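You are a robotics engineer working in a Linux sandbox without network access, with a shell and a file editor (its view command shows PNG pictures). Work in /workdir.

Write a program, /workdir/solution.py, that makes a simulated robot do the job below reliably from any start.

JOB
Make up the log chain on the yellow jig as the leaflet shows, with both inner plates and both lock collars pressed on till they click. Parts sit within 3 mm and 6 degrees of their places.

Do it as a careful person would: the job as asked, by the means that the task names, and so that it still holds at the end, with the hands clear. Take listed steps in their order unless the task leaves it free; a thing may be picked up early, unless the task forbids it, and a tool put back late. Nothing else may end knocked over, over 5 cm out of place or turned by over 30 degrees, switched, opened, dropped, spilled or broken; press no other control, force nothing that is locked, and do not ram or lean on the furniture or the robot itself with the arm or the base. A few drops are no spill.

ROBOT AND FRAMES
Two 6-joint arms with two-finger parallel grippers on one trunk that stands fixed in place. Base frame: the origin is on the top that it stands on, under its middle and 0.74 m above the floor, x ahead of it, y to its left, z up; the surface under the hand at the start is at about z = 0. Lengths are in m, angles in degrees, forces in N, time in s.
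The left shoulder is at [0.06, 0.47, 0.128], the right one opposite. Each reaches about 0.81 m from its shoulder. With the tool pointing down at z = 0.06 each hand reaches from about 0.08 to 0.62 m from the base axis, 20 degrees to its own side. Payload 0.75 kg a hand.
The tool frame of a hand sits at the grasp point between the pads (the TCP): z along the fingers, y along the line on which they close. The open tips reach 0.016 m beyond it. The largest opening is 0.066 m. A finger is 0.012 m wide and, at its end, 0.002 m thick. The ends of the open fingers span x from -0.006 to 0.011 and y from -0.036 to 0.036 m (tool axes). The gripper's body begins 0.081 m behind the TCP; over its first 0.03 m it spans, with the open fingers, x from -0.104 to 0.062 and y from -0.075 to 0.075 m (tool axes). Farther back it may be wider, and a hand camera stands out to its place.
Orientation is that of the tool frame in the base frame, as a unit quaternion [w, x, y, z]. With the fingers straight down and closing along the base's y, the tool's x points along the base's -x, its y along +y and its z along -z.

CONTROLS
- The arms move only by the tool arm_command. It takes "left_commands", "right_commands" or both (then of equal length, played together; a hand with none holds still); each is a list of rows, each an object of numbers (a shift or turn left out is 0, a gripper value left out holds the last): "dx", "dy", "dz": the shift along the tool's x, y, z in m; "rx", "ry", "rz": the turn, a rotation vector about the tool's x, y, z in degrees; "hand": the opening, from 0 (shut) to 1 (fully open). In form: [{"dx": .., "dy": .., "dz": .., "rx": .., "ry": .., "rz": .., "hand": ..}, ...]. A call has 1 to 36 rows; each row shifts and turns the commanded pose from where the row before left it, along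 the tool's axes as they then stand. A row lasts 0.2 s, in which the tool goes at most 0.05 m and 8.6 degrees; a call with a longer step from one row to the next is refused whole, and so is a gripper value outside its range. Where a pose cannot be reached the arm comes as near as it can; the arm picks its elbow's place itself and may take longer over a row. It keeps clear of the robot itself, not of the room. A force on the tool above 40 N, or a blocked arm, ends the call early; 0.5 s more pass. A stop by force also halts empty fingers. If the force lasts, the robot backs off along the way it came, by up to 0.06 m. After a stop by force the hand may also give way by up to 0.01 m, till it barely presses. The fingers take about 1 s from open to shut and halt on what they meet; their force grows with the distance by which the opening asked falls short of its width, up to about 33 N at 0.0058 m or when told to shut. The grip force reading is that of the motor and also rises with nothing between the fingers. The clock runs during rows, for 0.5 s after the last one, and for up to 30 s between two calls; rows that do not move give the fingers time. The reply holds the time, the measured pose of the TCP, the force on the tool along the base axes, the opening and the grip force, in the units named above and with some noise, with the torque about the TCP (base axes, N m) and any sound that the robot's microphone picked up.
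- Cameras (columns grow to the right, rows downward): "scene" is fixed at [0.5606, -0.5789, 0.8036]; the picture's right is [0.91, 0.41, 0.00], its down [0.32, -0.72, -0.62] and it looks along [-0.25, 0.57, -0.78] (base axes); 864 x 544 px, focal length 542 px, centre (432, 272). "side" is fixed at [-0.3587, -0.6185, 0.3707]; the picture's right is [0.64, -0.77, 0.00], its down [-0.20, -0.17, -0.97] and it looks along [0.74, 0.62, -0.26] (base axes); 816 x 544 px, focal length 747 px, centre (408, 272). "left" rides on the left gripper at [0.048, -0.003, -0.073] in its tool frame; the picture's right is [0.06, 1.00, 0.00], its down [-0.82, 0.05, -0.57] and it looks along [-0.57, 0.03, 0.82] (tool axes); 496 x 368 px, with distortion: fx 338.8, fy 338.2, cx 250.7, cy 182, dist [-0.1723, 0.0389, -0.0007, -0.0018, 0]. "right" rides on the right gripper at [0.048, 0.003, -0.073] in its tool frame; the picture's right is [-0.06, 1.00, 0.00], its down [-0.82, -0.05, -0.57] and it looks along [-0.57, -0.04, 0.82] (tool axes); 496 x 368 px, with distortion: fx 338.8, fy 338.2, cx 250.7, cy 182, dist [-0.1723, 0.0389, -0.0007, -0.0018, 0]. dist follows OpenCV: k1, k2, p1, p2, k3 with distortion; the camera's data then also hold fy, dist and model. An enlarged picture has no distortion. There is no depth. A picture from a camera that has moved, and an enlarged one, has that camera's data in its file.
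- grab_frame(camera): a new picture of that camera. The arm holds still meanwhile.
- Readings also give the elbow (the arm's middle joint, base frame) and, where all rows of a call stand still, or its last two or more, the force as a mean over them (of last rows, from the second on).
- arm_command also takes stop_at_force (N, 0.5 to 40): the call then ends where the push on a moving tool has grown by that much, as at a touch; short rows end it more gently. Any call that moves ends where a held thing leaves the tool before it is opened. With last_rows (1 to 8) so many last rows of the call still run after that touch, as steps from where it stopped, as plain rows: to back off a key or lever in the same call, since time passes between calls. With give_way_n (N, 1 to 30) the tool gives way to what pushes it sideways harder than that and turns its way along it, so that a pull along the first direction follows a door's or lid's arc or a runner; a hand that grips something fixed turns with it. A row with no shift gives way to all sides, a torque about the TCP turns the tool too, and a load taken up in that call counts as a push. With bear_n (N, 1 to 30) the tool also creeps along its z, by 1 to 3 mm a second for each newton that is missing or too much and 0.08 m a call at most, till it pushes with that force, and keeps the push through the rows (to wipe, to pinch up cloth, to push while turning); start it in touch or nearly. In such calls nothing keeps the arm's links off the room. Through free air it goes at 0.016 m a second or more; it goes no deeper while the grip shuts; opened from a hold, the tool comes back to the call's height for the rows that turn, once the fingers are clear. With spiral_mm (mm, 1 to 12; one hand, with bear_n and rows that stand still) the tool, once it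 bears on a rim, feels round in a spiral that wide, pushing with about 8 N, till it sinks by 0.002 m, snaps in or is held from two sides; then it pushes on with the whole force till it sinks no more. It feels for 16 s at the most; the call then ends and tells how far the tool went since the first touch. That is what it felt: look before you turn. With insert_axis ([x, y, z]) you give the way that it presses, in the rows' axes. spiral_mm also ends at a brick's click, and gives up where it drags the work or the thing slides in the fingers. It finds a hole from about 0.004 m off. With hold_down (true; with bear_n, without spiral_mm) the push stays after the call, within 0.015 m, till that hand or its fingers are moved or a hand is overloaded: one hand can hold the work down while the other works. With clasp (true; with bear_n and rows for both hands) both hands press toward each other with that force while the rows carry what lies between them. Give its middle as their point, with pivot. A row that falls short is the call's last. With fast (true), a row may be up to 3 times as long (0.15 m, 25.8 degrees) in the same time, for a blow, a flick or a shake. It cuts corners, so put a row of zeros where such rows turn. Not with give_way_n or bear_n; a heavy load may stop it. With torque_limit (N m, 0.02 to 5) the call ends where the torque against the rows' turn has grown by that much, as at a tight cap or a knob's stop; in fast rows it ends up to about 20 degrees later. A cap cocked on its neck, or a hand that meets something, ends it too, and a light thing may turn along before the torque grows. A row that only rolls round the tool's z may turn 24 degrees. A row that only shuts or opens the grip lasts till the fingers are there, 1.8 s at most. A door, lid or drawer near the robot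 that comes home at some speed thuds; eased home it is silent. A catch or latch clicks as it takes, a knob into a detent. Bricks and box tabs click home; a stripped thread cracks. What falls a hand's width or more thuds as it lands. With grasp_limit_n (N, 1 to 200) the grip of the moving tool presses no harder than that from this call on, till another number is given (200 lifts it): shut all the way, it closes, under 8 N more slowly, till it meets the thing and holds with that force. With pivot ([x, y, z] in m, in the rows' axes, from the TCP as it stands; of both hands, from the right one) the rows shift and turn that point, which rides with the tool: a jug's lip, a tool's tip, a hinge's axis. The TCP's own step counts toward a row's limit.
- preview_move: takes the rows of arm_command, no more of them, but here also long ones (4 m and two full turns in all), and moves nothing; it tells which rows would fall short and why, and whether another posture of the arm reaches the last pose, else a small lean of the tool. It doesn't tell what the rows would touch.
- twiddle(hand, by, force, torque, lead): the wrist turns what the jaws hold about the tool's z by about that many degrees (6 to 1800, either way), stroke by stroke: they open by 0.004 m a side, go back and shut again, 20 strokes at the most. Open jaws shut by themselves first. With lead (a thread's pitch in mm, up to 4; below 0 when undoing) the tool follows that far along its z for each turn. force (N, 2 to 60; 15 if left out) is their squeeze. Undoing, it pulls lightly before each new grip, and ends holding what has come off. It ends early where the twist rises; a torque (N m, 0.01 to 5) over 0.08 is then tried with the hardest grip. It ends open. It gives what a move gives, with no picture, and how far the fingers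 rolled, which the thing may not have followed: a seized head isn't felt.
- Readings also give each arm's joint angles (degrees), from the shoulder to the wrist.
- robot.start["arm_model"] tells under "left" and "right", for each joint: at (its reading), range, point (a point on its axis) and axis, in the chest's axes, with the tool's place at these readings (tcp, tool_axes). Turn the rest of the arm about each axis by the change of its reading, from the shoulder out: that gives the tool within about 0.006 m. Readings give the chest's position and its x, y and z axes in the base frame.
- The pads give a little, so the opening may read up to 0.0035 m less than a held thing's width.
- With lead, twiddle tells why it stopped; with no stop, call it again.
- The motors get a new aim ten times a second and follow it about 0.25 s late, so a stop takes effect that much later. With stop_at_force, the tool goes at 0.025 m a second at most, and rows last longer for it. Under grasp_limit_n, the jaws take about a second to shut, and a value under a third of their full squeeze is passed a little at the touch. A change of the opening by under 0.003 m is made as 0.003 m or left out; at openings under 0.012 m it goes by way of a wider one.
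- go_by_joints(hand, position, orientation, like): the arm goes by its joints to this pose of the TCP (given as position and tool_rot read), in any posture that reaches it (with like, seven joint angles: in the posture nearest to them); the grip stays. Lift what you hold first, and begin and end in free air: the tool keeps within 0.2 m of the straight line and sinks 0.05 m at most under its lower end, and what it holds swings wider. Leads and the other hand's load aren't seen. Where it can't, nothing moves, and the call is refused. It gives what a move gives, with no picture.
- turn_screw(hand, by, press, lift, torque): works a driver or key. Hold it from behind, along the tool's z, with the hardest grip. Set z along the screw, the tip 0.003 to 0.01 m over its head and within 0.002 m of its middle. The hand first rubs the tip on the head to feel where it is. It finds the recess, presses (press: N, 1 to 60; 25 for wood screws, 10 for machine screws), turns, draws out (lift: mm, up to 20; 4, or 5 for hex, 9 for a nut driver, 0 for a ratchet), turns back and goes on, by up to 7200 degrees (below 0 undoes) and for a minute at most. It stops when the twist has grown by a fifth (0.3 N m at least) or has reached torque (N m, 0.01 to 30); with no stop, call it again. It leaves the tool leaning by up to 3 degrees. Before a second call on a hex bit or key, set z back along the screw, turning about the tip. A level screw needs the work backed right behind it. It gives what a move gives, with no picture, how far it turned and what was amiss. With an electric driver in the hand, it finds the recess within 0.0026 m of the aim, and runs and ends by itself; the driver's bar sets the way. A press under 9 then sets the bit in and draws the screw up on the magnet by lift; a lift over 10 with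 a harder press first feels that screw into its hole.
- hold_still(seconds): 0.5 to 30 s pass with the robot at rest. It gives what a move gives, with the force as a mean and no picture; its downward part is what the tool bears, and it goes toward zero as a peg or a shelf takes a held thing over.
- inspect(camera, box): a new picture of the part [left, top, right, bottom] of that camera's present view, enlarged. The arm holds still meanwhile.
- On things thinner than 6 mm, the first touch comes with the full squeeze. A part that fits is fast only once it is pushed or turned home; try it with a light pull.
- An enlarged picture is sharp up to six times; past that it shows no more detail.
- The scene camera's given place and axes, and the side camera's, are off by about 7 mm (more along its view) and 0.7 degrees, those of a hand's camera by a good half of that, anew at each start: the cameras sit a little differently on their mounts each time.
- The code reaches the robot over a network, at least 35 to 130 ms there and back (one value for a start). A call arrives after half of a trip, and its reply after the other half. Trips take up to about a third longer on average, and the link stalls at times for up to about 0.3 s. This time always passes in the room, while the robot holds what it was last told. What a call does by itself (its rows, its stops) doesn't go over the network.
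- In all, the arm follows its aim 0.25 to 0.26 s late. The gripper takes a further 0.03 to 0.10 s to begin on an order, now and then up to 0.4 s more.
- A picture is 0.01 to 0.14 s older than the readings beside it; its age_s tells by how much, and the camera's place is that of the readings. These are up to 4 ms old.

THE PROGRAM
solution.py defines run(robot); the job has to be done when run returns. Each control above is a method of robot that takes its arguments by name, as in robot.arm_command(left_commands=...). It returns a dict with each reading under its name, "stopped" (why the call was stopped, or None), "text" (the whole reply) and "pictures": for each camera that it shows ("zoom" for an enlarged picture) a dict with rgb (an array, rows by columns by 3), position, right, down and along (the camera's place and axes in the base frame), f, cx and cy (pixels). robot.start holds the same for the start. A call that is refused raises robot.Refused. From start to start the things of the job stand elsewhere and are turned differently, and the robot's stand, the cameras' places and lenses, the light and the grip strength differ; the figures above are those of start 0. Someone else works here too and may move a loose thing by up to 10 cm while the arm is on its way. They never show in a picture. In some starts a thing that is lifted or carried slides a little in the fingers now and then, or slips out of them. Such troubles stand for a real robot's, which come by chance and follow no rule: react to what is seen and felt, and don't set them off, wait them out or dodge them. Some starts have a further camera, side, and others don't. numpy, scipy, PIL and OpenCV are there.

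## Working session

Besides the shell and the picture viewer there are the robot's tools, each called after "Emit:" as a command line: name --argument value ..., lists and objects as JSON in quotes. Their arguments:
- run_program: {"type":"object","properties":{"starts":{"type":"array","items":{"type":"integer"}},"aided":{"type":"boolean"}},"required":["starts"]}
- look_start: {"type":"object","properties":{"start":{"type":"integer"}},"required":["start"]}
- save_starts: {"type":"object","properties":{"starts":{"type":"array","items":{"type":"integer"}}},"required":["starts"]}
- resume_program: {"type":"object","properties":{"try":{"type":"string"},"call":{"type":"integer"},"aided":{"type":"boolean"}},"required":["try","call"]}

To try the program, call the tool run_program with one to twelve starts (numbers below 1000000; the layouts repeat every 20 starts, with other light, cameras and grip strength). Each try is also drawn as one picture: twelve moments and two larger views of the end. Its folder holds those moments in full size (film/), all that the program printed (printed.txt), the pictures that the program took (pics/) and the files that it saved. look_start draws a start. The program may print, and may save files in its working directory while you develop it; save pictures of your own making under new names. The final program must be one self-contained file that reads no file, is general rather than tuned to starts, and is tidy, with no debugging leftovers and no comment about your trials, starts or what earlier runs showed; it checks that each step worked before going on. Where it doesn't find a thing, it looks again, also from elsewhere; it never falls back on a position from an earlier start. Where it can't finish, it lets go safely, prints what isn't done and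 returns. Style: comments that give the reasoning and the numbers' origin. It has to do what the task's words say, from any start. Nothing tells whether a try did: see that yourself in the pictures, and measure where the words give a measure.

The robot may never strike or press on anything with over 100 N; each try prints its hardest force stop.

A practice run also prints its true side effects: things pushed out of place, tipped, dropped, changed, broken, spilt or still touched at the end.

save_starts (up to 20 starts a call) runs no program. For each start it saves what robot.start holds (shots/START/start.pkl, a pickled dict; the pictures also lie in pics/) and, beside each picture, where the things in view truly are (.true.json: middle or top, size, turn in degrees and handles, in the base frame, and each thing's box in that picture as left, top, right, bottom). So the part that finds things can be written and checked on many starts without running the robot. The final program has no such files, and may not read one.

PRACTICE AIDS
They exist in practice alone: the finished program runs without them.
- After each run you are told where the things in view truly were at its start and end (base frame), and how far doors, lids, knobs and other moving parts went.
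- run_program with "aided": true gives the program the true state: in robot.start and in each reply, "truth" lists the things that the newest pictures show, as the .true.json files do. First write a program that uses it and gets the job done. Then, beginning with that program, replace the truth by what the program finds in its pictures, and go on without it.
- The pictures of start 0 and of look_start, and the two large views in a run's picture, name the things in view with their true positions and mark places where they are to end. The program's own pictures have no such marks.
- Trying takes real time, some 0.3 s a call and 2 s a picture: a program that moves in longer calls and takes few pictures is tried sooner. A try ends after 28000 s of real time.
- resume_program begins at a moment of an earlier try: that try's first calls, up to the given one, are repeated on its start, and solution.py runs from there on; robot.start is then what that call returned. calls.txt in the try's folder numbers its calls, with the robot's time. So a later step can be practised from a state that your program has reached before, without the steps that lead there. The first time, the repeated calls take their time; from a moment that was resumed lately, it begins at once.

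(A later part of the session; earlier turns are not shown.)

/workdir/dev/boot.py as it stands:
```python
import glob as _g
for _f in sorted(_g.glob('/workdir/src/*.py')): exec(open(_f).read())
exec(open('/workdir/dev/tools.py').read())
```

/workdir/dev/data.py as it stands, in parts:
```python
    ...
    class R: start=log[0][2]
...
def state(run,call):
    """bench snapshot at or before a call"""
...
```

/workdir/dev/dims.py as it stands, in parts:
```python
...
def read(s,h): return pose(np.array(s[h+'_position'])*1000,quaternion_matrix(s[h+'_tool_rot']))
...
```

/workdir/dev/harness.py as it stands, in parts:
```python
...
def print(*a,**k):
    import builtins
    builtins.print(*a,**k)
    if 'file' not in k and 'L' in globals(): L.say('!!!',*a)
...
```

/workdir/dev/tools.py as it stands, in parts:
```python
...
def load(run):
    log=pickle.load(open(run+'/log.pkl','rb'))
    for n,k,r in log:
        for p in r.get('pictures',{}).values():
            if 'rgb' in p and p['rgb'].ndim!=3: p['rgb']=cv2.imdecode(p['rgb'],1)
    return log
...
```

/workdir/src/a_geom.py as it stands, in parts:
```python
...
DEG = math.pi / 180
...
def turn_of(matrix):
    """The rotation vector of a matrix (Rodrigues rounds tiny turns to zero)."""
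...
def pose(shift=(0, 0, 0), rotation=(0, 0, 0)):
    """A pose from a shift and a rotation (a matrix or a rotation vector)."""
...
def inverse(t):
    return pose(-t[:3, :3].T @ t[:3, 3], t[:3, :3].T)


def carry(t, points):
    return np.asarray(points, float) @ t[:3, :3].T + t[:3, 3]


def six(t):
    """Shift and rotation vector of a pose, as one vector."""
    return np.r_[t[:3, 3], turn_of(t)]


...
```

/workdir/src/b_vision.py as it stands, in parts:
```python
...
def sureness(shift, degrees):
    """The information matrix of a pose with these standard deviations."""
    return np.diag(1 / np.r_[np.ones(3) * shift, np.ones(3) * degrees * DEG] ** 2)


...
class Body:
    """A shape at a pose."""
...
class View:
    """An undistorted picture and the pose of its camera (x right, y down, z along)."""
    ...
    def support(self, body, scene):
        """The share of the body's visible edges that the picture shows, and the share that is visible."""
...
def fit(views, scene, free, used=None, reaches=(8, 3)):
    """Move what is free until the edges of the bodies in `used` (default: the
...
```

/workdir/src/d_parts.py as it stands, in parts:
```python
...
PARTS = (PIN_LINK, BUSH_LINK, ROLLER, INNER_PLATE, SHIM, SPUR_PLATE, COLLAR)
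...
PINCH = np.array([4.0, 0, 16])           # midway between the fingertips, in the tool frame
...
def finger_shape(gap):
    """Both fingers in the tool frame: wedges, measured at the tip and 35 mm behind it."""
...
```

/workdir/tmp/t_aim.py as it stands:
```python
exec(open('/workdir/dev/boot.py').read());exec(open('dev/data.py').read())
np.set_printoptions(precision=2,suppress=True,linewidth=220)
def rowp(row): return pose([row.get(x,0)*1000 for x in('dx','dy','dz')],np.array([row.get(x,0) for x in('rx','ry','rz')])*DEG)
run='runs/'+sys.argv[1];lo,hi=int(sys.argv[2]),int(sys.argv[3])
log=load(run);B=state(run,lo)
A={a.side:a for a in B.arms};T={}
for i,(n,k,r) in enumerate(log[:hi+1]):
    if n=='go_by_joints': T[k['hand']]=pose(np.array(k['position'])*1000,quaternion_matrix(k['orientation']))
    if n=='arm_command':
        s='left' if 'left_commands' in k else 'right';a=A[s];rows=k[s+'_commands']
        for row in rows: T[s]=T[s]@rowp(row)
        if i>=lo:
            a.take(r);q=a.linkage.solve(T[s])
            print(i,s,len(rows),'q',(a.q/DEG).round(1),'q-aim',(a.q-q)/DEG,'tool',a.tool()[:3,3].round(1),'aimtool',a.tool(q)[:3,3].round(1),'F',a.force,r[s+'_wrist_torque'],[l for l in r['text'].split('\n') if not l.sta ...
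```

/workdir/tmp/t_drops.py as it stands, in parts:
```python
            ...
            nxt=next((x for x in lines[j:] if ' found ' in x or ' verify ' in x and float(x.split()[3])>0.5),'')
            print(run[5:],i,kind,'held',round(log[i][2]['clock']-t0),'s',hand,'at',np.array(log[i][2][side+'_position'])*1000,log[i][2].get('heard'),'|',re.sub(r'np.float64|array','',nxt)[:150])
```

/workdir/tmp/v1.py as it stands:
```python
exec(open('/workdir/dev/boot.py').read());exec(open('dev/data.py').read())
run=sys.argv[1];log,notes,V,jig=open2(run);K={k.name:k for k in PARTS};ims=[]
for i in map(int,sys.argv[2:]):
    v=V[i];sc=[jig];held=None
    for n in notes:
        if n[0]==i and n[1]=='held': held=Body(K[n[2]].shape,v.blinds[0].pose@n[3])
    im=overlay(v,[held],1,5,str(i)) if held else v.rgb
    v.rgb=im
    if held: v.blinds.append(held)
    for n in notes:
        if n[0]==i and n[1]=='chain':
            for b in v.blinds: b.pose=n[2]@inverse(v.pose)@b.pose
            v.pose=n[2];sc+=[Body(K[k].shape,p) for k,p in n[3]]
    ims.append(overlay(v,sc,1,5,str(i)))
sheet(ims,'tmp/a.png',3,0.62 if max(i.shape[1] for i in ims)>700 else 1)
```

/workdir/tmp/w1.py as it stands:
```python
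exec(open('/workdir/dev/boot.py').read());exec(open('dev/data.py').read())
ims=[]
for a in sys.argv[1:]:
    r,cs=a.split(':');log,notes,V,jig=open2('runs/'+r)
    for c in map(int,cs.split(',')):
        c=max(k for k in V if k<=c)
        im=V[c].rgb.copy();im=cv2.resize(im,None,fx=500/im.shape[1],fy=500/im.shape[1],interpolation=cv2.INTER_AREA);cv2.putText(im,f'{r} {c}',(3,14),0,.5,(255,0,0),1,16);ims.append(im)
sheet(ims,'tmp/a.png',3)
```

```bash
cd /workdir; export OPENBLAS_NUM_THREADS=1; f(){ awk -v a=$2 -v b=$3 '$1>=a && $1<=b' runs/020_start$1/trace.txt | sed 's/np.float64//g;s/array//g' | cut -c1-170; }; f 38 85 135 | grep -v ' chain '; echo; f 41 80 225 | grep -v ' chain '
```

```text
85 153s  settle 0.65
86 153s  last look [-0.41  0.17  0.42]
88 156s  lower short 0.33 miss 0.83 F [ 1.3 -0.7  2. ]
89 157s  gap 0 -> 10.10 33.0
91 159s  in hand 0.73 [  4.07 -32.86  60.68] [ -0.12  -0.17 -57.3 ] gap 10.10
91 159s placing ((0.03), ([360.,  28.,  12.]))
93 164s  settle 1.03
94 164s  in hand 0.78 [  4.07 -32.86  60.68] [ -0.12  -0.17 -57.3 ] gap 10.10
94 164s  sight off [ 1.91 -0.42  7.16  1.69 -0.42  6.99]
96 170s  settle 0.35
97 170s  in hand 0.78 [  4.07 -32.86  60.68] [ -0.12  -0.17 -57.3 ] gap 10.10
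97 170s  sight off [-0.16  0.49  7.61 -0.42  0.49  7.74]
98 174s  settle 0.43
99 174s  in hand 0.77 [  4.07 -32.86  60.68] [ -0.12  -0.17 -57.3 ] gap 10.10
99 174s  sight off [0.01 0.22 7.47 0.28 0.21 7.43]
103 178s  lower short 3.12 miss 0.82 F [0.1 1.2 8.6]
104 181s  wiggle 3 at [2.49 1.26 0.94] F [0.1 0.4 1.5]
105 182s  gap 17.90 -> 18.10 0.1
108 185s  verify 0.71 [-0.7  -1.94  2.41] [-6.37  0.25  0.09]
108 185s !!! pin link: it hasn't gone home
108 185s === advance pin link 1
108 185s grip 0.17 left [361.  29.  43.] lean 6 partlean 6 gap 20.90 tips 58.70 q [-53.  49.  52.  -3.  83. -55.] cpu 0.05
110 187s  close [('pin li', 0.71, 360.7, 29.1, 43.1, 6), ('shim', 0.77, 292.7, -60.1, 1.3, 0), ('lock c', 0.72, 445.0, -25.0, 6.0, 0)]
110 187s grip 0.16 left [361.  29.  43.] lean 6 partlean 6 gap 20.90 tips 58.99 q [-53.  49.  52.  -3.  83. -55.] cpu 0.04
114 197s  settle 0.12
115 197s  last look [ 0.21 -0.2  -0.03]
117 200s  lower short -0.16 miss 0.73 F [ 0.5 -1.   2.1]
118 201s  gap 0 -> 10.10 32.8
120 203s  in hand 0.77 [  3.9  -32.94  59.87] [ -0.17  -0.04 -57.3 ] gap 10.10
120 203s placing ((0.04), ([360.,  28.,  12.]))
122 207s  settle 2.12
123 207s  in hand 0.79 [  3.9  -32.94  59.87] [ -0.17  -0.04 -57.3 ] gap 10.10
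123 207s  sight off [2.26 0.51 7.2  2.7  0.51 7.53]
128 223s  settle 1.06
129 223s  in hand 0.73 [  3.9  -32.94  59.87] [ -0.17  -0.04 -57.3 ] gap 10.10
129 223s  sight off [0.2  1.39 6.79 0.11 1.4  6.62]
131 229s  settle 0.49
132 229s  in hand 0.80 [  3.91 -32.69  60.09] [ -0.19  -0.33 -57.29] gap 10.10
132 229s  sight off [0.59 0.06 8.39 0.47 0.06 8.04]
133 230s  lower short 0.16 miss 0.22 F [0.  1.4 0.5]
134 231s  gap 17.90 -> 18.10 0.1

80 103s === advance pin link 1
80 103s grip 2.64 left [140. 369.  29.] lean 20 partlean 0 gap 20.90 tips 45.31 q [-35.  -1. 129. -11.  68. -33.] cpu 0.12
82 149s  close [('pin li', 0.66, 141.1, 369.5, 28.5, 0)]
82 149s grip 2.63 left [141. 369.  29.] lean 20 partlean 0 gap 20.90 tips 45.00 q [-36.  -1. 129. -11.  68. -33.] cpu 0.09
84 155s  settle 1.05
85 155s  last look [-0.67 -0.09  0.42]
87 159s  settle 1.09
88 161s  lower short -0.67 miss 0.66 F [ 1.7 -0.2  1.8]
89 163s  gap 0 -> 10.20 32.8
91 164s  in hand 0.69 [-14.78  33.19  57.81] [ 19.96  -0.17 -53.71] gap 10.20
91 164s placing ((1.19), ([330.,  79.,  12.]))
93 174s  settle 1.94
94 174s  in hand 0.33 [-13.95  33.19  57.21] [ 21.19  -0.18 -53.23] gap 9.90
94 174s  sight off [-0.14  1.23  8.72  1.43  1.27  8.5 ]
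98 186s  settle 0.51
99 186s  in hand 0.37 [-13.95  33.19  57.21] [ 21.19  -0.18 -53.23] gap 10.20
99 186s  sight off [ 0.36 -0.3   7.94  0.28 -0.3   8.06]
102 190s  lower short 4.00 miss 2.04 F [0.2 1.8 8.9]
103 193s  wiggle 3 at [ 2.13 -1.53  3.97] F [ 1.4 -1.8  6.3]
104 197s  wiggle 4.50 at [ 1.53 -1.27  3.9 ] F [ 0.9 -1.2  5.8]
104 197s !!! pin link: it stops 4 mm short
105 199s === advance pin link 1
105 199s placing ((1.33), ([330.,  79.,  12.]))
107 203s  settle 2.17
108 203s  in hand 0.31 [-13.95  33.19  57.21] [ 21.19  -0.18 -53.23] gap 10.20
108 203s  sight off [-0.26  1.42  8.53  0.33  1.43  8.46]
112 215s  settle 0.22
113 215s  in hand 0.34 [-13.95  33.19  57.21] [ 21.19  -0.18 -53.23] gap 10.20
113 215s  sight off [0.21 0.47 8.51 0.25 0.47 8.47]
117 220s  lower short 4.31 miss 1.79 F [-0.9  0.9  8.8]
118 223s  wiggle 3 at [ 1.25 -0.77  4.31] F [ 1.3 -0.5  3.9]
119 227s  wiggle 4.50 at [ 1.8  -1.87  3.81] F [ 2.  -2.2  5.1]
119 227s !!! pin link: it stops 4 mm short
120 229s === advance pin link 1
120 229s placing ((1.33), ([330.,  79.,  12.]))
122 233s  settle 3.24
123 233s  in hand 0.36 [-12.36  34.53  59.23] [ 18.28  -1.56 -54.28] gap 10.20
123 233s  sight off [1.46 1.74 5.84 0.83 1.74 7.23]
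124 236s  settle 0.08
125 236s  in hand 0.34 [-11.64  33.21  59.36] [ 17.41  -0.25 -54.59] gap 10.20
125 236s  sight off [1.26 1.23 9.16 0.43 1.24 7.78]
128 246s  settle 0.25
129 246s  in hand 0.35 [-10.97  31.66  60.36] [ 16.15   1.31 -54.96] gap 10.20
129 246s  sight off [1.34 1.83 7.85 0.46 1.85 5.82]
130 249s  settle 0.15
131 249s  in hand 0.36 [-9.23 30.53 58.3 ] [ 15.27   2.32 -55.18] gap 10.20
131 249s  sight off [1.49 1.12 9.87 0.51 1.13 8.66]
135 262s  settle 0.34
136 262s  in hand 0.40 [-8.22 28.99 59.13] [ 14.1    3.81 -55.4 ] gap 10.20
136 262s  sight off [1.5  1.2  8.2  1.43 1.22 6.6 ]
138 268s  settle 0.30
139 268s  in hand 0.33 [-7.25 27.8  61.02] [ 12.67   5.   -55.65] gap 10.20
139 268s  sight off [0.89 1.33 6.17 1.45 1.36 4.74]
140 272s  settle 0.25
141 272s  in hand 0.32 [-5.9  25.99 63.13] [ 10.29   6.82 -55.95] gap 10.20
141 272s  sight off [1.78 1.61 6.62 1.21 1.64 4.33]
141 272s !!! pin link: it can't be held over its place
142 275s === advance pin link 1
142 275s placing ((0.53), ([330.,  79.,  12.]))
144 279s  settle 3.21
145 279s  in hand 0.29 [-3.69 27.18 64.67] [  7.27   5.78 -56.54] gap 10.20
145 279s  sight off [1.33 1.94 6.97 1.8  1.95 7.68]
146 282s  settle 0.26
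147 282s  in hand 0.28 [-1.83 25.54 64.89] [  5.41   7.31 -56.57] gap 10.20
147 282s  sight off [1.96 1.55 8.47 1.46 1.58 6.54]
150 292s  settle 0.40
151 292s  in hand 0.25 [-0.79 23.46 65.86] [  3.49   9.19 -56.45] gap 10.20
151 292s  sight off [2.13 2.   7.26 0.48 2.05 4.77]
153 298s  settle 0.47
154 298s  in hand 0.29 [ 1.19 21.15 65.48] [  1.62  11.18 -56.17] gap 10.20
154 298s  sight off [2.07 2.11 8.   1.38 2.15 5.54]
156 305s  settle 0.38
157 305s  in hand 0.29 [ 2.97 19.46 66.3 ] [  0.08  12.73 -55.86] gap 10.20
157 305s  sight off [1.53 2.03 6.26 1.53 2.06 4.25]
159 311s  settle 0.48
160 311s  in hand 0.29 [ 4.46 17.91 66.75] [ -1.86  14.03 -55.52] gap 10.20
160 311s  sight off [1.87 1.8  6.13 1.32 1.82 4.42]
161 315s  settle 0.29
162 315s  in hand 0.27 [ 6.51 16.26 65.76] [ -2.94  15.41 -55.11] gap 10.20
162 315s  sight off [1.83 2.44 7.48 1.76 2.47 5.5 ]
162 315s !!! pin link: it can't be held over its place
163 318s === advance pin link 1
163 318s placing ((0.82), ([330.,  79.,  12.]))
165 322s  settle 2.34
166 322s  in hand 0.28 [ 9.42 16.08 67.69] [ -7.15  15.45 -54.71] gap 10.20
166 322s  sight off [1.96 2.01 5.75 1.64 2.02 4.56]
171 337s  settle 0.59
172 337s  in hand 0.24 [11.97 14.61 67.05] [ -9.76  16.76 -53.91] gap 10.20
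172 337s  sight off [2.26 2.35 7.71 1.61 2.4  5.35]
175 347s  settle 0.41
176 347s  in hand 0.25 [14.58 12.01 66.47] [-12.88  18.75 -52.59] gap 10.20
176 347s  sight off [2.64 2.4  8.57 1.67 2.48 5.47]
178 353s  settle 0.34
179 353s  in hand 0.23 [17.34 10.28 65.92] [-15.46  20.05 -51.4 ] gap 10.20
179 353s  sight off [2.42 2.43 7.32 1.68 2.47 5.01]
183 366s  settle 0.64
184 366s  in hand 0.22 [20.44  8.16 67.1 ] [-17.52  21.11 -50.3 ] gap 10.20
184 366s  sight off [2.05 1.52 6.08 1.34 1.55 4.1 ]
186 372s  settle 0.37
187 372s  in hand 0.23 [23.45  6.74 67.26] [-20.93  21.94 -48.61] gap 10.20
187 372s  sight off [2.74 2.18 7.57 1.8  2.23 5.17]
188 376s  settle 0.22
189 376s  in hand 0.25 [26.76  4.96 66.7 ] [-24.49  22.88 -46.47] gap 10.20
189 376s  sight off [3.48 2.41 7.89 1.77 2.48 5.14]
189 376s !!! pin link: it can't be held over its place
190 379s === advance pin link 1
190 379s placing None
190 379s spot [244.  97.  84.] 15 cpu 0.50
192 387s  settle 1.07
193 389s  lower short -1.26 miss 1.12 F [-0.3 -0.9  1.4]
194 390s  gap 17.90 -> 18.20 0.1
195 392s === advance pin link 1
195 392s grip 0.03 left [241. 118.  28.] lean 0 partlean 0 gap 20.90 tips 45.00 q [-56.  28.  89.   2.  63.  -7.] cpu 0.05
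197 394s  close [('pin li', -0.26, 273.9, 116.0, 35.9, 16), ('roller', -0.33, 158.0, 201.9, 12.9, 0)]
197 394s !!! pin link: it isn't where it was
197 394s === advance pin link 1
197 394s grip 0.60 left [274. 116.  36.] lean 8 partlean 16 gap 20.90 tips 55.16 q [-58.  28.  87.  12.  65. -34.] cpu 0.06
199 399s  close [('pin li', 0.8, 273.7, 115.9, 36.0, 16)]
199 399s grip 0.61 left [274. 116.  36.] lean 9 partlean 16 gap 20.90 tips 55.34 q [-58.  28.  87.  12.  65. -34.] cpu 0.06
201 403s  settle 0.38
202 403s  last look [0.05 0.24 0.65]
203 406s  lower short 0.27 miss 0.54 F [ 0.2 -0.4  1.5]
204 407s  gap 0 -> 10.20 33.0
206 408s  in hand 0.69 [ -5.64 -33.2   60.74] [  9.58   0.27 -56.49] gap 10.20
206 408s placing ((0.26), ([330.,  79.,  12.]))
208 414s  settle 2.57
209 414s  in hand 0.70 [ -5.64 -33.2   60.74] [  9.58   0.27 -56.49] gap 10.20
209 414s  sight off [2.31 1.53 7.81 1.46 1.51 8.05]
211 420s  settle 0.15
212 420s  in hand 0.67 [ -5.64 -33.2   60.74] [  9.58   0.27 -56.49] gap 10.20
212 420s  sight off [ 0.03  0.19  7.63 -0.01  0.19  7.66]
215 423s  lower short 0.86 miss 0.41 F [ 3.7 -2.   8.9]
216 424s  gap 17.90 -> 18.20 0.1
219 427s  verify 0.78 [0.29 0.45 0.  ] [-0.    0.    0.19]
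219 427s === advance bush link 2
219 427s grip 0.09 left [384. 297.  18.] lean 0 partlean 0 gap 26.40 tips 23.16 q [-30.  23. 102.   3.  55.  77.] cpu 0.06
221 432s  close [('shim', 0.78, 441.9, 218.8, 1.3, 0), ('bush l', 0.69, 383.8, 297.0, 17.5, 0)]
221 432s grip 0.09 left [384. 297.  18.] lean 0 partlean 0 gap 26.40 tips 23.00 q [-30.  23. 102.   3.  55.  77.] cpu 0.05
224 439s  settle 0.14
225 439s  last look [0.17 0.53 0.31]
```

```bash
cd /workdir; export OPENBLAS_NUM_THREADS=1; python3 tmp/v1.py runs/020_start41 91 94 99 123 162 189
```

```text
(no output)
```

View /workdir/tmp/a.png

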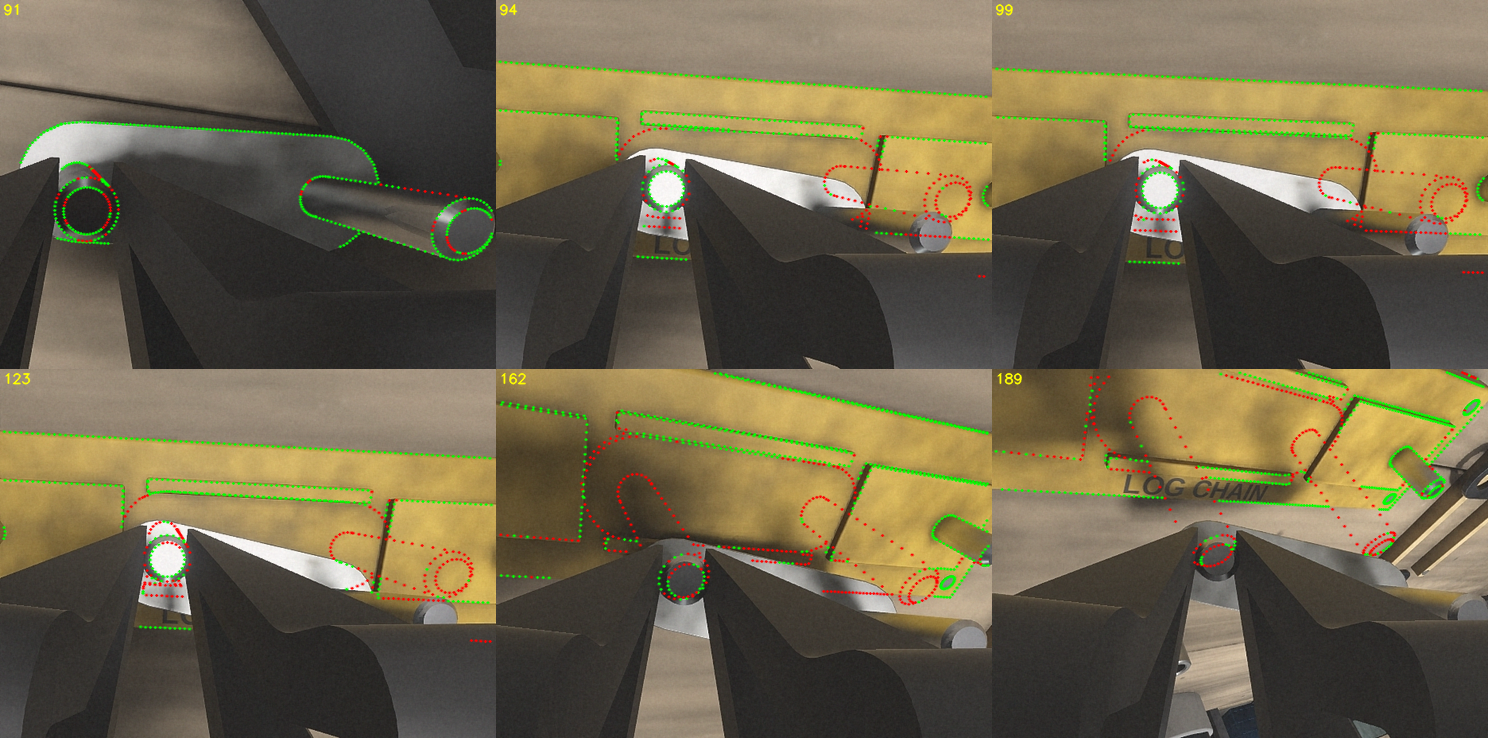

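```bash
cd /workdir; export OPENBLAS_NUM_THREADS=1; cat > tmp/mk_hand.py <<'E'
# all in-hand checks as a test set
exec(open('/workdir/dev/boot.py').read());exec(open('dev/data.py').read())
import re
out=[]
for run in sys.argv[2:]:
    log=pickle.load(open(run+'/log.pkl','rb'));notes=pickle.load(open(run+'/notes.pkl','rb'));tr=open(run+'/trace.txt').read().split('\n')
    sc={int(l.split()[0]):float(l.split()[4]) for l in tr if ' in hand ' in l}
    grabs=[int(l.split()[0]) for l in tr if ' gap 0 ->' in l]
    looks={n[0]:n for n in notes if n[1]=='look'};held=[n for n in notes if n[1]=='held'];tab={n[2]:n[5] for n in notes if n[1]=='errors'}
    for a,b in zip([None]+held,held):
        c=b[0];fresh=a is None or any(a[0]<g<c for g in grabs);n=looks[c];B=state(run,c)
        out.append(dict(run=run[5:],call=c,fresh=fresh,kind=b[2],before=b[3] if fresh else a[3],after=b[3],score=sc[c],pic=log[c][2]['pictures']['zoom'],pose=n[3],tool=n[4],gap=n[5],table=tab[n[2]],jig=B.jig.pose,chain=[(p.kind.name,p.pose) for p in B.chain]))
pickle.dump(out,open(sys.argv[1],'wb'))
print(len(out))
for k in PARTS:
    s=np.array([c['score'] for c in out if c['kind']==k.name and not c['fresh']]);f=np.array([c['score'] for c in out if c['kind']==k.name and c['fresh']])
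    print(k.name,len(s),np.percentile(s,[0,2,5,10,25,50]),np.percentile(f,[0,5,25,50]))
for c in out:
    d=six(inverse(c['before'])@c['after']);m=np.linalg.norm(d[:3])>1.5 or np.linalg.norm(d[3:])>2.5*DEG
    if (c['score']<0.5 or m) and not (c['run']=='020_start41' and 99<c['call']<190): print(c['run'],c['call'],c['kind'],'fresh'*c['fresh'],c['score'],*( (carry(c['after']@inverse(c['before']),PINCH)-PINCH,turn_of(c['after']@inverse(c['before']))/DEG) if m else ()))
E
python3 tmp/mk_hand.py tmp/hand1.pkl runs/018_start* runs/019_start* runs/020_start*
```

```text
1739
pin link 119 [0.22 0.23 0.25 0.29 0.67 0.76] [0.53 0.67 0.73 0.75]
bush link 283 [0.46 0.5  0.51 0.53 0.56 0.59] [0.45 0.47 0.53 0.56]
roller 293 [0.57 0.62 0.66 0.68 0.73 0.76] [0.05 0.62 0.66 0.7 ]
inner plate 199 [0.51 0.57 0.59 0.61 0.66 0.71] [0.68 0.76 0.8  0.83]
shim 124 [0.44 0.63 0.66 0.68 0.7  0.74] [0.67 0.69 0.75 0.78]
spur plate 67 [0.59 0.6  0.61 0.63 0.69 0.75] [0.65 0.73 0.78 0.82]
lock collar 126 [0.46 0.47 0.54 0.57 0.62 0.68] [0.57 0.64 0.74 0.78]
018_start10 153 bush link  0.58 [-0.68  0.14  1.18] [ -0.09 -11.66  -0.23]
018_start10 194 bush link  0.58 [-0.36  0.01  0.  ] [ 0.66 -2.88  0.23]
018_start14 172 roller  0.67 [ 0.04 -0.01  3.12] [-0.05  0.12 -0.13]
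018_start15 139 bush link  0.59 [-0.14 -0.19 -0.62] [ 1.3  -4.86  0.54]
018_start15 501 spur plate  0.78 [0.14 0.3  0.08] [-1.13 -0.53 -3.54]
018_start17 94 pin link  0.83 [-0.45 -0.1   2.32] [-0.1  -2.21 -1.73]
018_start17 183 bush link  0.59 [-0.2  -0.04  0.1 ] [ 0.85 -3.35  0.19]
018_start17 195 bush link  0.63 [-0.89  0.12  2.85] [-0.53 -3.39 -0.24]
018_start17 204 bush link  0.57 [-0.93  0.02  0.71] [  0.58 -16.75  -0.62]
018_start19 128 bush link  0.49
018_start19 185 bush link  0.62 [-0.83  0.06 -1.04] [  0.29 -13.33   0.6 ]
018_start19 190 bush link  0.64 [-0.42  0.    0.23] [ 0.06 -2.74 -0.02]
018_start19 201 bush link  0.67 [ 0.77 -0.13 -2.34] [  1.01 -18.28   0.02]
018_start19 237 bush link  0.59 [ 0.01  0.04 -2.08] [  1.47 -19.84   1.47]
018_start19 251 bush link  0.7 [ 0.16  0.06 -2.04] [ -0.28 -17.58  -0.65]
018_start3 92 pin link  0.77 [-0.16 -0.02  0.45] [-0.11 -2.79  0.09]
018_start3 135 pin link  0.8 [-0.03  0.02  2.39] [-0.11 -0.19  0.31]
018_start4 161 bush link  0.51 [ 1.47 -0.05 -0.83] [-0.12 27.63  0.11]
018_start4 171 bush link  0.57 [-0.14 -0.09 -0.17] [0.06 2.54 0.02]
018_start5 127 bush link  0.52 [ 0.08 -0.19 -0.83] [ 0.63 -4.93  0.5 ]
018_start5 318 inner plate  0.73 [-0.54 -0.07  2.89] [1.46 2.37 0.02]
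018_start7 354 inner plate  0.7 [ 0.13 -0.03  3.13] [-0.35  1.46 -0.22]
019_start20 100 pin link  0.69 [ 0.13 -0.09  4.67] [0.33 0.51 0.54]
019_start20 111 pin link  0.72 [-0.14 -0.11  4.21] [ 0.41 -3.55  2.79]
019_start20 117 pin link  0.71 [-0.08  0.02  0.06] [-0.6  -1.86  0.47]
019_start20 182 bush link fresh 0.47
019_start20 185 bush link  0.46
019_start20 188 bush link  0.46
019_start20 375 inner plate  0.79 [-0.51 -0.06  2.86] [-0.05  0.94 -0.14]
019_start21 94 pin link  0.65 [-0.85  0.93  1.09] [ 0.37 -5.46  4.35]
019_start22 190 bush link  0.57 [-0.68  0.07  0.52] [-0.21 -2.65  1.23]
019_start22 200 bush link  0.65 [-0.13  0.02 -0.37] [-0.11 -2.87  1.58]
019_start22 206 bush link  0.62 [-1.01  0.04  2.04] [-1.07 -4.76  2.93]
019_start22 270 bush link  0.63 [-1.13 -0.16  2.02] [-1.05 -7.25  1.13]
019_start22 276 bush link  0.65 [-0.29  0.   -0.23] [-0.62 -3.26  1.19]
019_start22 362 bush link  0.57 [-0.8   0.08  0.83] [-0.27 -1.94  0.47]
019_start22 366 bush link  0.57 [-0.37  0.04 -0.09] [ 1.04 -2.68  1.9 ]
019_start22 372 bush link  0.61 [-0.11 -0.05  0.03] [-1.9  -4.85  3.75]
019_start22 424 bush link  0.64 [ 0.28 -0.12  0.06] [-1.16 -3.08  0.13]
019_start22 660 roller  0.79 [1.23 0.02 0.23] [-0.25 14.02  0.46]
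019_start22 666 roller  0.78 [1.   0.03 0.18] [-0.3  11.89 -0.17]
019_start22 672 roller  0.73 [ 0.71  0.   -0.03] [-0.11  5.85 -0.02]
019_start22 678 roller  0.71 [ 0.48  0.08 -0.02] [-0.25  3.48 -0.35]
019_start22 684 roller  0.69 [1.15 0.03 0.12] [-0.08  9.03 -0.47]
019_start22 690 roller  0.66 [ 1.78 -0.03  0.04] [ 0.1  14.54  0.25]
019_start23 280 bush link  0.73 [ 0.35 -0.04  0.27] [ 1.13  3.72 -1.51]
019_start23 551 shim  0.7 [-0.41  0.14  0.02] [4.23 2.23 2.36]
019_start26 93 pin link  0.77 [1.65 0.29 3.19] [-1.84  2.19 -3.79]
019_start26 137 bush link fresh 0.49
019_start26 279 inner plate  0.81 [ 0.19 -0.01  3.82] [ 0.1   1.22 -0.08]
019_start29 140 bush link fresh 0.46
019_start29 171 bush link fresh 0.45
019_start32 460 lock collar  0.49
020_start22 293 roller fresh 0.05
020_start22 318 roller fresh 0.13
020_start23 405 shim  0.71 [0.1  0.23 0.08] [5.38 0.62 2.89]
020_start23 407 shim  0.68 [-1.51  0.05  2.95] [-3.76 -1.55 -1.42]
020_start24 92 pin link  0.69 [ 0.09 -0.05  4.38] [0.21 0.03 0.92]
020_start24 439 lock collar  0.55 [ 0.   -0.06  2.76] [-0.08  0.26 -0.31]
020_start25 112 bush link fresh 0.45
020_start27 121 bush link fresh 0.49
020_start27 124 bush link  0.5 [-0.73  0.16  2.98] [ 0.44 -1.86  2.77]
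020_start27 268 roller  0.84 [-0.65  0.02  2.85] [-0.15  1.89  0.21]
020_start27 355 inner plate  0.77 [0.28 0.01 2.5 ] [-0.13  1.22  0.04]
020_start27 360 inner plate  0.64 [-0.99 -0.07  2.92] [0.51 0.11 0.11]
020_start30 153 bush link fresh 0.49
020_start34 135 bush link fresh 0.48
020_start34 372 shim  0.44
020_start34 374 shim  0.51 [-1.53 -0.08  2.31] [-2.26 -1.65 -0.27]
020_start37 192 roller fresh 0.47
020_start37 501 lock collar  0.47
020_start37 503 lock collar  0.47
020_start37 537 lock collar  0.46
020_start37 539 lock collar  0.47
020_start38 174 bush link fresh 0.49
020_start41 94 pin link  0.33
020_start41 99 pin link  0.37
020_start41 229 bush link fresh 0.49
020_start41 253 bush link fresh 0.46
```

```bash
cd /workdir; export OPENBLAS_NUM_THREADS=1; cat > tmp/t_h1.py <<'E'
import sys,time
exec(open('/workdir/dev/boot.py').read());exec(open('dev/data.py').read())
K={k.name:k for k in PARTS}
C=pickle.load(open('tmp/hand1.pkl','rb'))
def view_of(c):
    v=View(dict(c['pic'],rgb=cv2.imdecode(c['pic']['rgb'],1)),c['pose'],c['table']);v.blinds=[Body(finger_shape(round(c['gap'],1)),c['tool'])];return v
c0=[c for c in C if c['run']=='020_start41' and c['call']==94][0]
for call in (94,123,189):
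    c=[c for c in C if c['run']=='020_start41' and c['call']==call][0];v=view_of(c);R=[];t=time.time()
    for rx,ry,rz,dz in itertools.product((0,),(0,-8,8,-16,16,-24,24),(0,-6,6,-12,12),(0,4)):
        ch=pose(Z*dz)@pose(PINCH,np.array([rx,ry,rz])*DEG)@pose(-PINCH)
        b=Body(K[c['kind']].shape,c['tool']@ch@c0['before']);fit([v],[b],{b:sureness(2,3)},reaches=(24,12,6,4))
        d=inverse(c['tool'])@b.pose@inverse(c0['before']);R.append((v.support(b,[])[0],(ry,rz,dz),carry(d,PINCH)-PINCH,turn_of(d)/DEG))
    print(call,time.time()-t)
    for r in sorted(R,key=lambda r:-r[0])[:6]: print('  ',*r)
E
python3 tmp/t_h1.py; python3 tmp/t_aim.py 020_start41 89 94 | cut -c1-250
```

```text
94 1.11091947555542
   0.7978596383390145 (-8, 6, 0) [-0.91  0.28  1.21] [-1.73 -8.5   6.48]
   0.7973918318739974 (-16, 6, 4) [-0.92  0.29  1.25] [-1.74 -8.51  6.48]
   0.7972307636848369 (-8, 6, 4) [-0.93  0.29  1.25] [-1.74 -8.49  6.47]
   0.49343829354476 (-8, 12, 4) [-0.84 -0.35  1.27] [ 1.37 -8.05  7.98]
   0.4931559605468151 (-8, 12, 0) [-0.19  0.14  0.32] [-2.15 -7.02 14.22]
   0.48576337121132773 (-16, 12, 0) [-1.05 -0.47 -1.6 ] [  0.57 -16.19   7.23]
123 1.0853333473205566
   0.7568929657375009 (-8, 12, 0) [-0.88  0.52  0.85] [-3.96 -9.18  8.8 ]
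   0.756682100829704 (-8, 6, 0) [-0.89  0.52  0.88] [-3.98 -9.18  8.78]
   0.5168361917837438 (-16, 12, 0) [-0.75 -0.17 -1.59] [ -1.76 -14.7    9.56]
   0.5129009955405116 (-8, 6, 4) [-1.47  0.24  2.18] [-2.35 -8.8   9.53]
   0.48957897927859123 (-24, 12, 0) [-1.15 -0.25 -1.77] [ -1.64 -17.12   9.61]
   0.4843917213489714 (-24, 6, 0) [-1.29 -0.19 -1.52] [ -1.89 -17.12   9.48]
189 1.0404624938964844
   0.7804349608807073 (-16, 6, 0) [-0.68  0.44  0.71] [-3.25 -8.27  8.86]
   0.7774559117029031 (-8, 6, 0) [-0.71  0.45  0.78] [-3.29 -8.25  8.86]
   0.7770033395426323 (-8, 12, 0) [-0.7   0.44  0.75] [-3.27 -8.25  8.88]
   0.6317269611670816 (-8, 6, 4) [-1.03  0.43  1.4 ] [-3.02 -8.15  8.97]
   0.49709863700743223 (-8, 12, 4) [-0.46 -0.9   0.75] [ 3.64 -7.59 12.26]
   0.4769165836238725 (-16, 12, 4) [-1.63 -0.89  0.71] [  2.63 -13.4   13.48]
89 left 2 q [-35.7  -1.1 129.5 -11.5  68.1 -32.3] q-aim [ 0.34  0.09  0.17  0.12 -0.09  0.18] tool [149.6 336.8  59.8] aimtool [149.3 335.2  60.7] F [ 0.2 -0.3  4.4] [0.16, -0.08, 0.03] []
90 left 6 q [-35.7  -6.  127.  -11.1  75.  -33.4] q-aim [ 0.11  0.56  1.3   0.09 -0.25  0.48] tool [146.9 337.7  89.9] aimtool [152.4 333.1  96.6] F [-0.2  0.  -5.6] [-0.16, -0.04, -0.04] []
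92 left 32 q [-59.2  28.4  83.3  22.6  58.4 112.3] q-aim [ 0.46  0.36  0.41 -0.31  0.03  0.3 ] tool [325.9 113.5  98.8] aimtool [325.1 109.4 104.3] F [ 1.3 -1.   1. ] [0.12, 0.06, -0.03] []
93 left 8 q [-59.5  30.2  84.5  23.3  56.7 110.8] q-aim [ 0.41  0.56  0.16 -0.17  0.35  0.  ] tool [324.  113.8  79.5] aimtool [322.9 109.6  85.2] F [ 0.8 -0.4  0. ] [0.12, 0.06, -0.02] []
```

```bash
cd /workdir; export OPENBLAS_NUM_THREADS=1; f(){ awk -v a=$2 -v b=$3 '$1>=a && $1<=b' runs/020_start$1/trace.txt | sed 's/np.float64//g;s/array//g' | cut -c1-200; }; f 27 335 385 | grep -v ' chain '; python3 tmp/t_aim.py 020_start27 349 366 | cut -c1-175; ls runs/020_start27/state_3*; python3 tmp/w1.py 020_start27:360,372,380
```

```text
336 603s   ## None ['heard: snap']
336 604s  pressed True at [ 0.52  0.01 -1.97] F [ 1.4  3.9 28. ]
337 606s === advance inner plate 1
337 606s grip 1.83 right [ 238. -214.   14.] lean 10 partlean 0 gap 41.60 tips 9.00 q [ 59.  20. 110.  -2.  57. -37.] cpu 0.05
339 608s  close [('inner ', 0.59, 237.4, -213.6, 14.0, 0), ('spur p', 0.74, 320.5, -213.2, 15.1, 1), ('lock c', 0.9, 318.0, -293.5, 6.0, 0)]
339 608s grip 1.83 right [ 237. -214.   14.] lean 10 partlean 0 gap 41.60 tips 9.00 q [ 59.  20. 110.  -2.  57. -37.] cpu 0.05
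343 618s  settle 1.69
344 618s  last look [-0.08 -0.01  0.68]
347 625s  settle 0.76
348 627s  lower short -0.29 miss 0.99 F [-0.4  0.6  1.8]
349 628s  gap 0 -> 31.00 29.7
351 630s  in hand 0.82 [ 3.4  -0.04 12.88] [ 11.01   0.33 -56.23] gap 31.00
351 630s placing ((0.97), ([256.,  88.,  47.]))
354 644s  settle 1.53
355 644s  in hand 0.77 [ 3.61 -0.03 15.39] [  9.8    0.21 -56.45] gap 31.00
355 644s  sight off [-0.61  1.8  27.13 -0.55  1.82 25.79]
359 658s  settle 0.50
360 658s  in hand 0.64 [ 2.62 -0.1  18.31] [  9.7    0.73 -56.46] gap 31.00
360 658s  sight off [-0.35  1.21  3.99 -0.12  1.21  3.72]
365 677s  settle 0.60
366 677s  in hand 0.68 [ 2.62 -0.1  18.31] [  9.7    0.73 -56.46] gap 31.00
366 677s  sight off [ 0.3  -0.9   7.56  0.46 -0.9   7.64]
370 691s  settle 0.58
371 691s  in hand 0.69 [ 2.62 -0.1  18.31] [  9.7    0.73 -56.46] gap 31.00
371 691s  sight off [-1.16  1.12  8.31 -0.68  1.12  8.16]
373 695s   ## stopped in row 7 (right hand): the held thing left the tool; the commanded pose is now the measured one []
375 700s  gap 38.60 -> 39.10 0.0
378 704s  verify 0.30 [0. 0. 0.] [0. 0. 0.]
378 704s !!! inner plate: it isn't in its place
378 704s === advance inner plate 1
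349 right 2 q [ 58.7  20.6 109.5  -1.8  56.6 -37.5] q-aim [ 0.3   0.36  0.05  0.12 -0.11 -0.24] tool [ 236.6 -208.7   23.7] aimtool [ 238.5 -209.2   25.9] F [-1.2 -0.7  2.8] [
350 right 6 q [ 58.7  17.6 107.8  -1.3  61.3 -37.8] q-aim [ 0.19  1.39  0.83 -0.14 -0.22  0.3 ] tool [ 236.3 -208.7   48.2] aimtool [ 240.  -203.5   59.1] F [ 0.7  0.9 -3.4] [
352 right 36 q [ 64.9  41.8  57.    6.6  74.7 103.3] q-aim [-0.32  0.87  0.42 -0.08  0.48 -0.5 ] tool [268.    9.9 110.5] aimtool [266.4  14.5 120.9] F [-2.1 -7.3 -1.7] [0.08,
353 right 14 q [ 67.4  52.9  39.8   9.5  75.7 159.2] q-aim [-0.36  0.52  1.28 -0.09 -0.05 -0.35] tool [259.5  79.1 102.4] aimtool [257.3  84.8 115.3] F [-2.4 -7.7 -0.7] [-0.03
354 right 8 q [ 68.   54.   40.3   9.5  74.1 159.4] q-aim [ 0.42  0.84 -0.34 -0.23  0.59  0.36] tool [255.4  83.4  88.7] aimtool [259.2  83.4  95.7] F [0.2 1.  1. ] [-0.1, 0.0
356 right 15 q [ 67.8  55.4  41.5   9.3  72.7 159. ] q-aim [ 0.32  0.79 -0.27 -0.32  0.37  0.12] tool [257.5  81.8  68.8] aimtool [259.9  82.   75.5] F [1.1 2.  1.5] [-0.08, 0
357 right 15 q [ 67.7  55.2  41.9   9.5  72.6 158.9] q-aim [ 0.18  0.67  0.19 -0.18  0.15 -0.15] tool [257.1  80.6  67.9] aimtool [258.9  82.   75.9] F [0.8 1.8 1.6] [-0.06, 0
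358 right 15 q [ 68.   55.4  41.5   9.5  72.9 159.6] q-aim [ 0.26  0.73  0.26 -0.08  0.14  0.13] tool [254.9  81.9  68.3] aimtool [257.9  83.2  77.4] F [-0.7  2.5  0.5] [-0.09
359 right 15 q [ 67.9  55.4  41.5   9.4  72.7 159.4] q-aim [ 0.24  0.77  0.29 -0.12 -0.06  0.12] tool [256.2  82.3  68.6] aimtool [258.7  83.2  78.1] F [0.3 1.1 1.5] [-0.06, 0
361 right 15 q [ 68.1  55.1  41.    8.8  73.3 159.7] q-aim [ 0.23  0.8  -0.24 -0.1   0.36 -0.03] tool [256.6  82.2  73.6] aimtool [258.9  82.5  80.6] F [-0.7  1.7  1.9] [-0.06
362 right 15 q [ 68.3  55.   41.2   8.6  73.3 160. ] q-aim [ 0.42  0.77 -0.37 -0.29  0.52  0.15] tool [255.2  81.9  73.3] aimtool [258.6  81.7  79.3] F [-0.2  0.1  0.9] [-0.08
363 right 15 q [ 68.   54.8  42.2   9.   72.7 159.7] q-aim [ 0.28  0.49  0.45 -0.05  0.08  0.03] tool [256.   79.7  70.6] aimtool [259.4  81.2  78.2] F [0.4 0.9 0.1] [-0.06, -
364 right 15 q [ 68.   55.2  41.1   8.9  73.2 159.6] q-aim [ 0.23  0.74 -0.16 -0.    0.34 -0.1 ] tool [257.   81.9  72.3] aimtool [259.6  82.2  79.1] F [-0.2 -0.2  0.9] [-0.11
365 right 15 q [ 68.1  55.2  41.    8.7  73.5 159.8] q-aim [ 0.26  0.82 -0.56 -0.15  0.72 -0.01] tool [256.7  81.5  73.1] aimtool [259.1  81.7  78.7] F [0.1 1.2 1.4] [-0.05, 0
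runs/020_start27/state_325.pkl
runs/020_start27/state_337.pkl
runs/020_start27/state_378.pkl
runs/020_start27/state_389.pkl
runs/020_start27/state_391.pkl
runs/020_start27/state_393.pkl
runs/020_start27/state_395.pkl
runs/020_start27/state_397.pkl
runs/020_start27/state_399.pkl
```

```bash
cd /workdir; export OPENBLAS_NUM_THREADS=1; f(){ awk -v a=$2 -v b=$3 '$1>=a && $1<=b' runs/020_start$1/trace.txt | sed 's/np.float64//g;s/array//g' | cut -c1-200; }; f 27 378 392;  python3 tmp/w1.py 020_start27:378,387,391
```

```text
378 704s  chain 0.62 [0. 0. 0.] drift [-0.72 -0.29  0.  ] [-0.06 -0.15  0.07]
378 704s  verify 0.30 [0. 0. 0.] [0. 0. 0.]
378 704s !!! inner plate: it isn't in its place
378 704s === advance inner plate 1
387 733s  close [('shim', (0.48), 132.0, 109.1, 1.3, 0), ('shim', 0.63, 194.3, 116.9, 1.3, 0), ('inner ', 0.58, 215.6, 67.9, 10.5, 24)]
387 733s found [(([216.,  68.,  11.]), 24, 1.58)]
387 733s grip None cpu 0.07
387 733s grip None cpu 0.07
387 733s grip None cpu 0.07
389 737s  close [('shim', (0.45), 132.0, 109.2, 1.3, 0), ('shim', 0.64, 194.4, 116.9, 1.3, 0), ('inner ', 0.57, 216.0, 67.9, 10.2, 23)]
389 737s !!! inner plate: no grip is free
389 737s === advance inner plate 1
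389 737s grip None cpu 0.07
389 737s grip None cpu 0.07
389 737s grip None cpu 0.07
391 741s  close [('shim', (0.44), 131.8, 109.4, 1.3, 0), ('shim', 0.68, 194.1, 116.8, 1.3, 0), ('inner ', 0.6, 215.4, 67.8, 10.4, 23)]
391 741s !!! inner plate: no grip is free
391 741s === advance inner plate 1
391 741s grip None cpu 0.07
391 741s grip None cpu 0.07
391 741s grip None cpu 0.06
```

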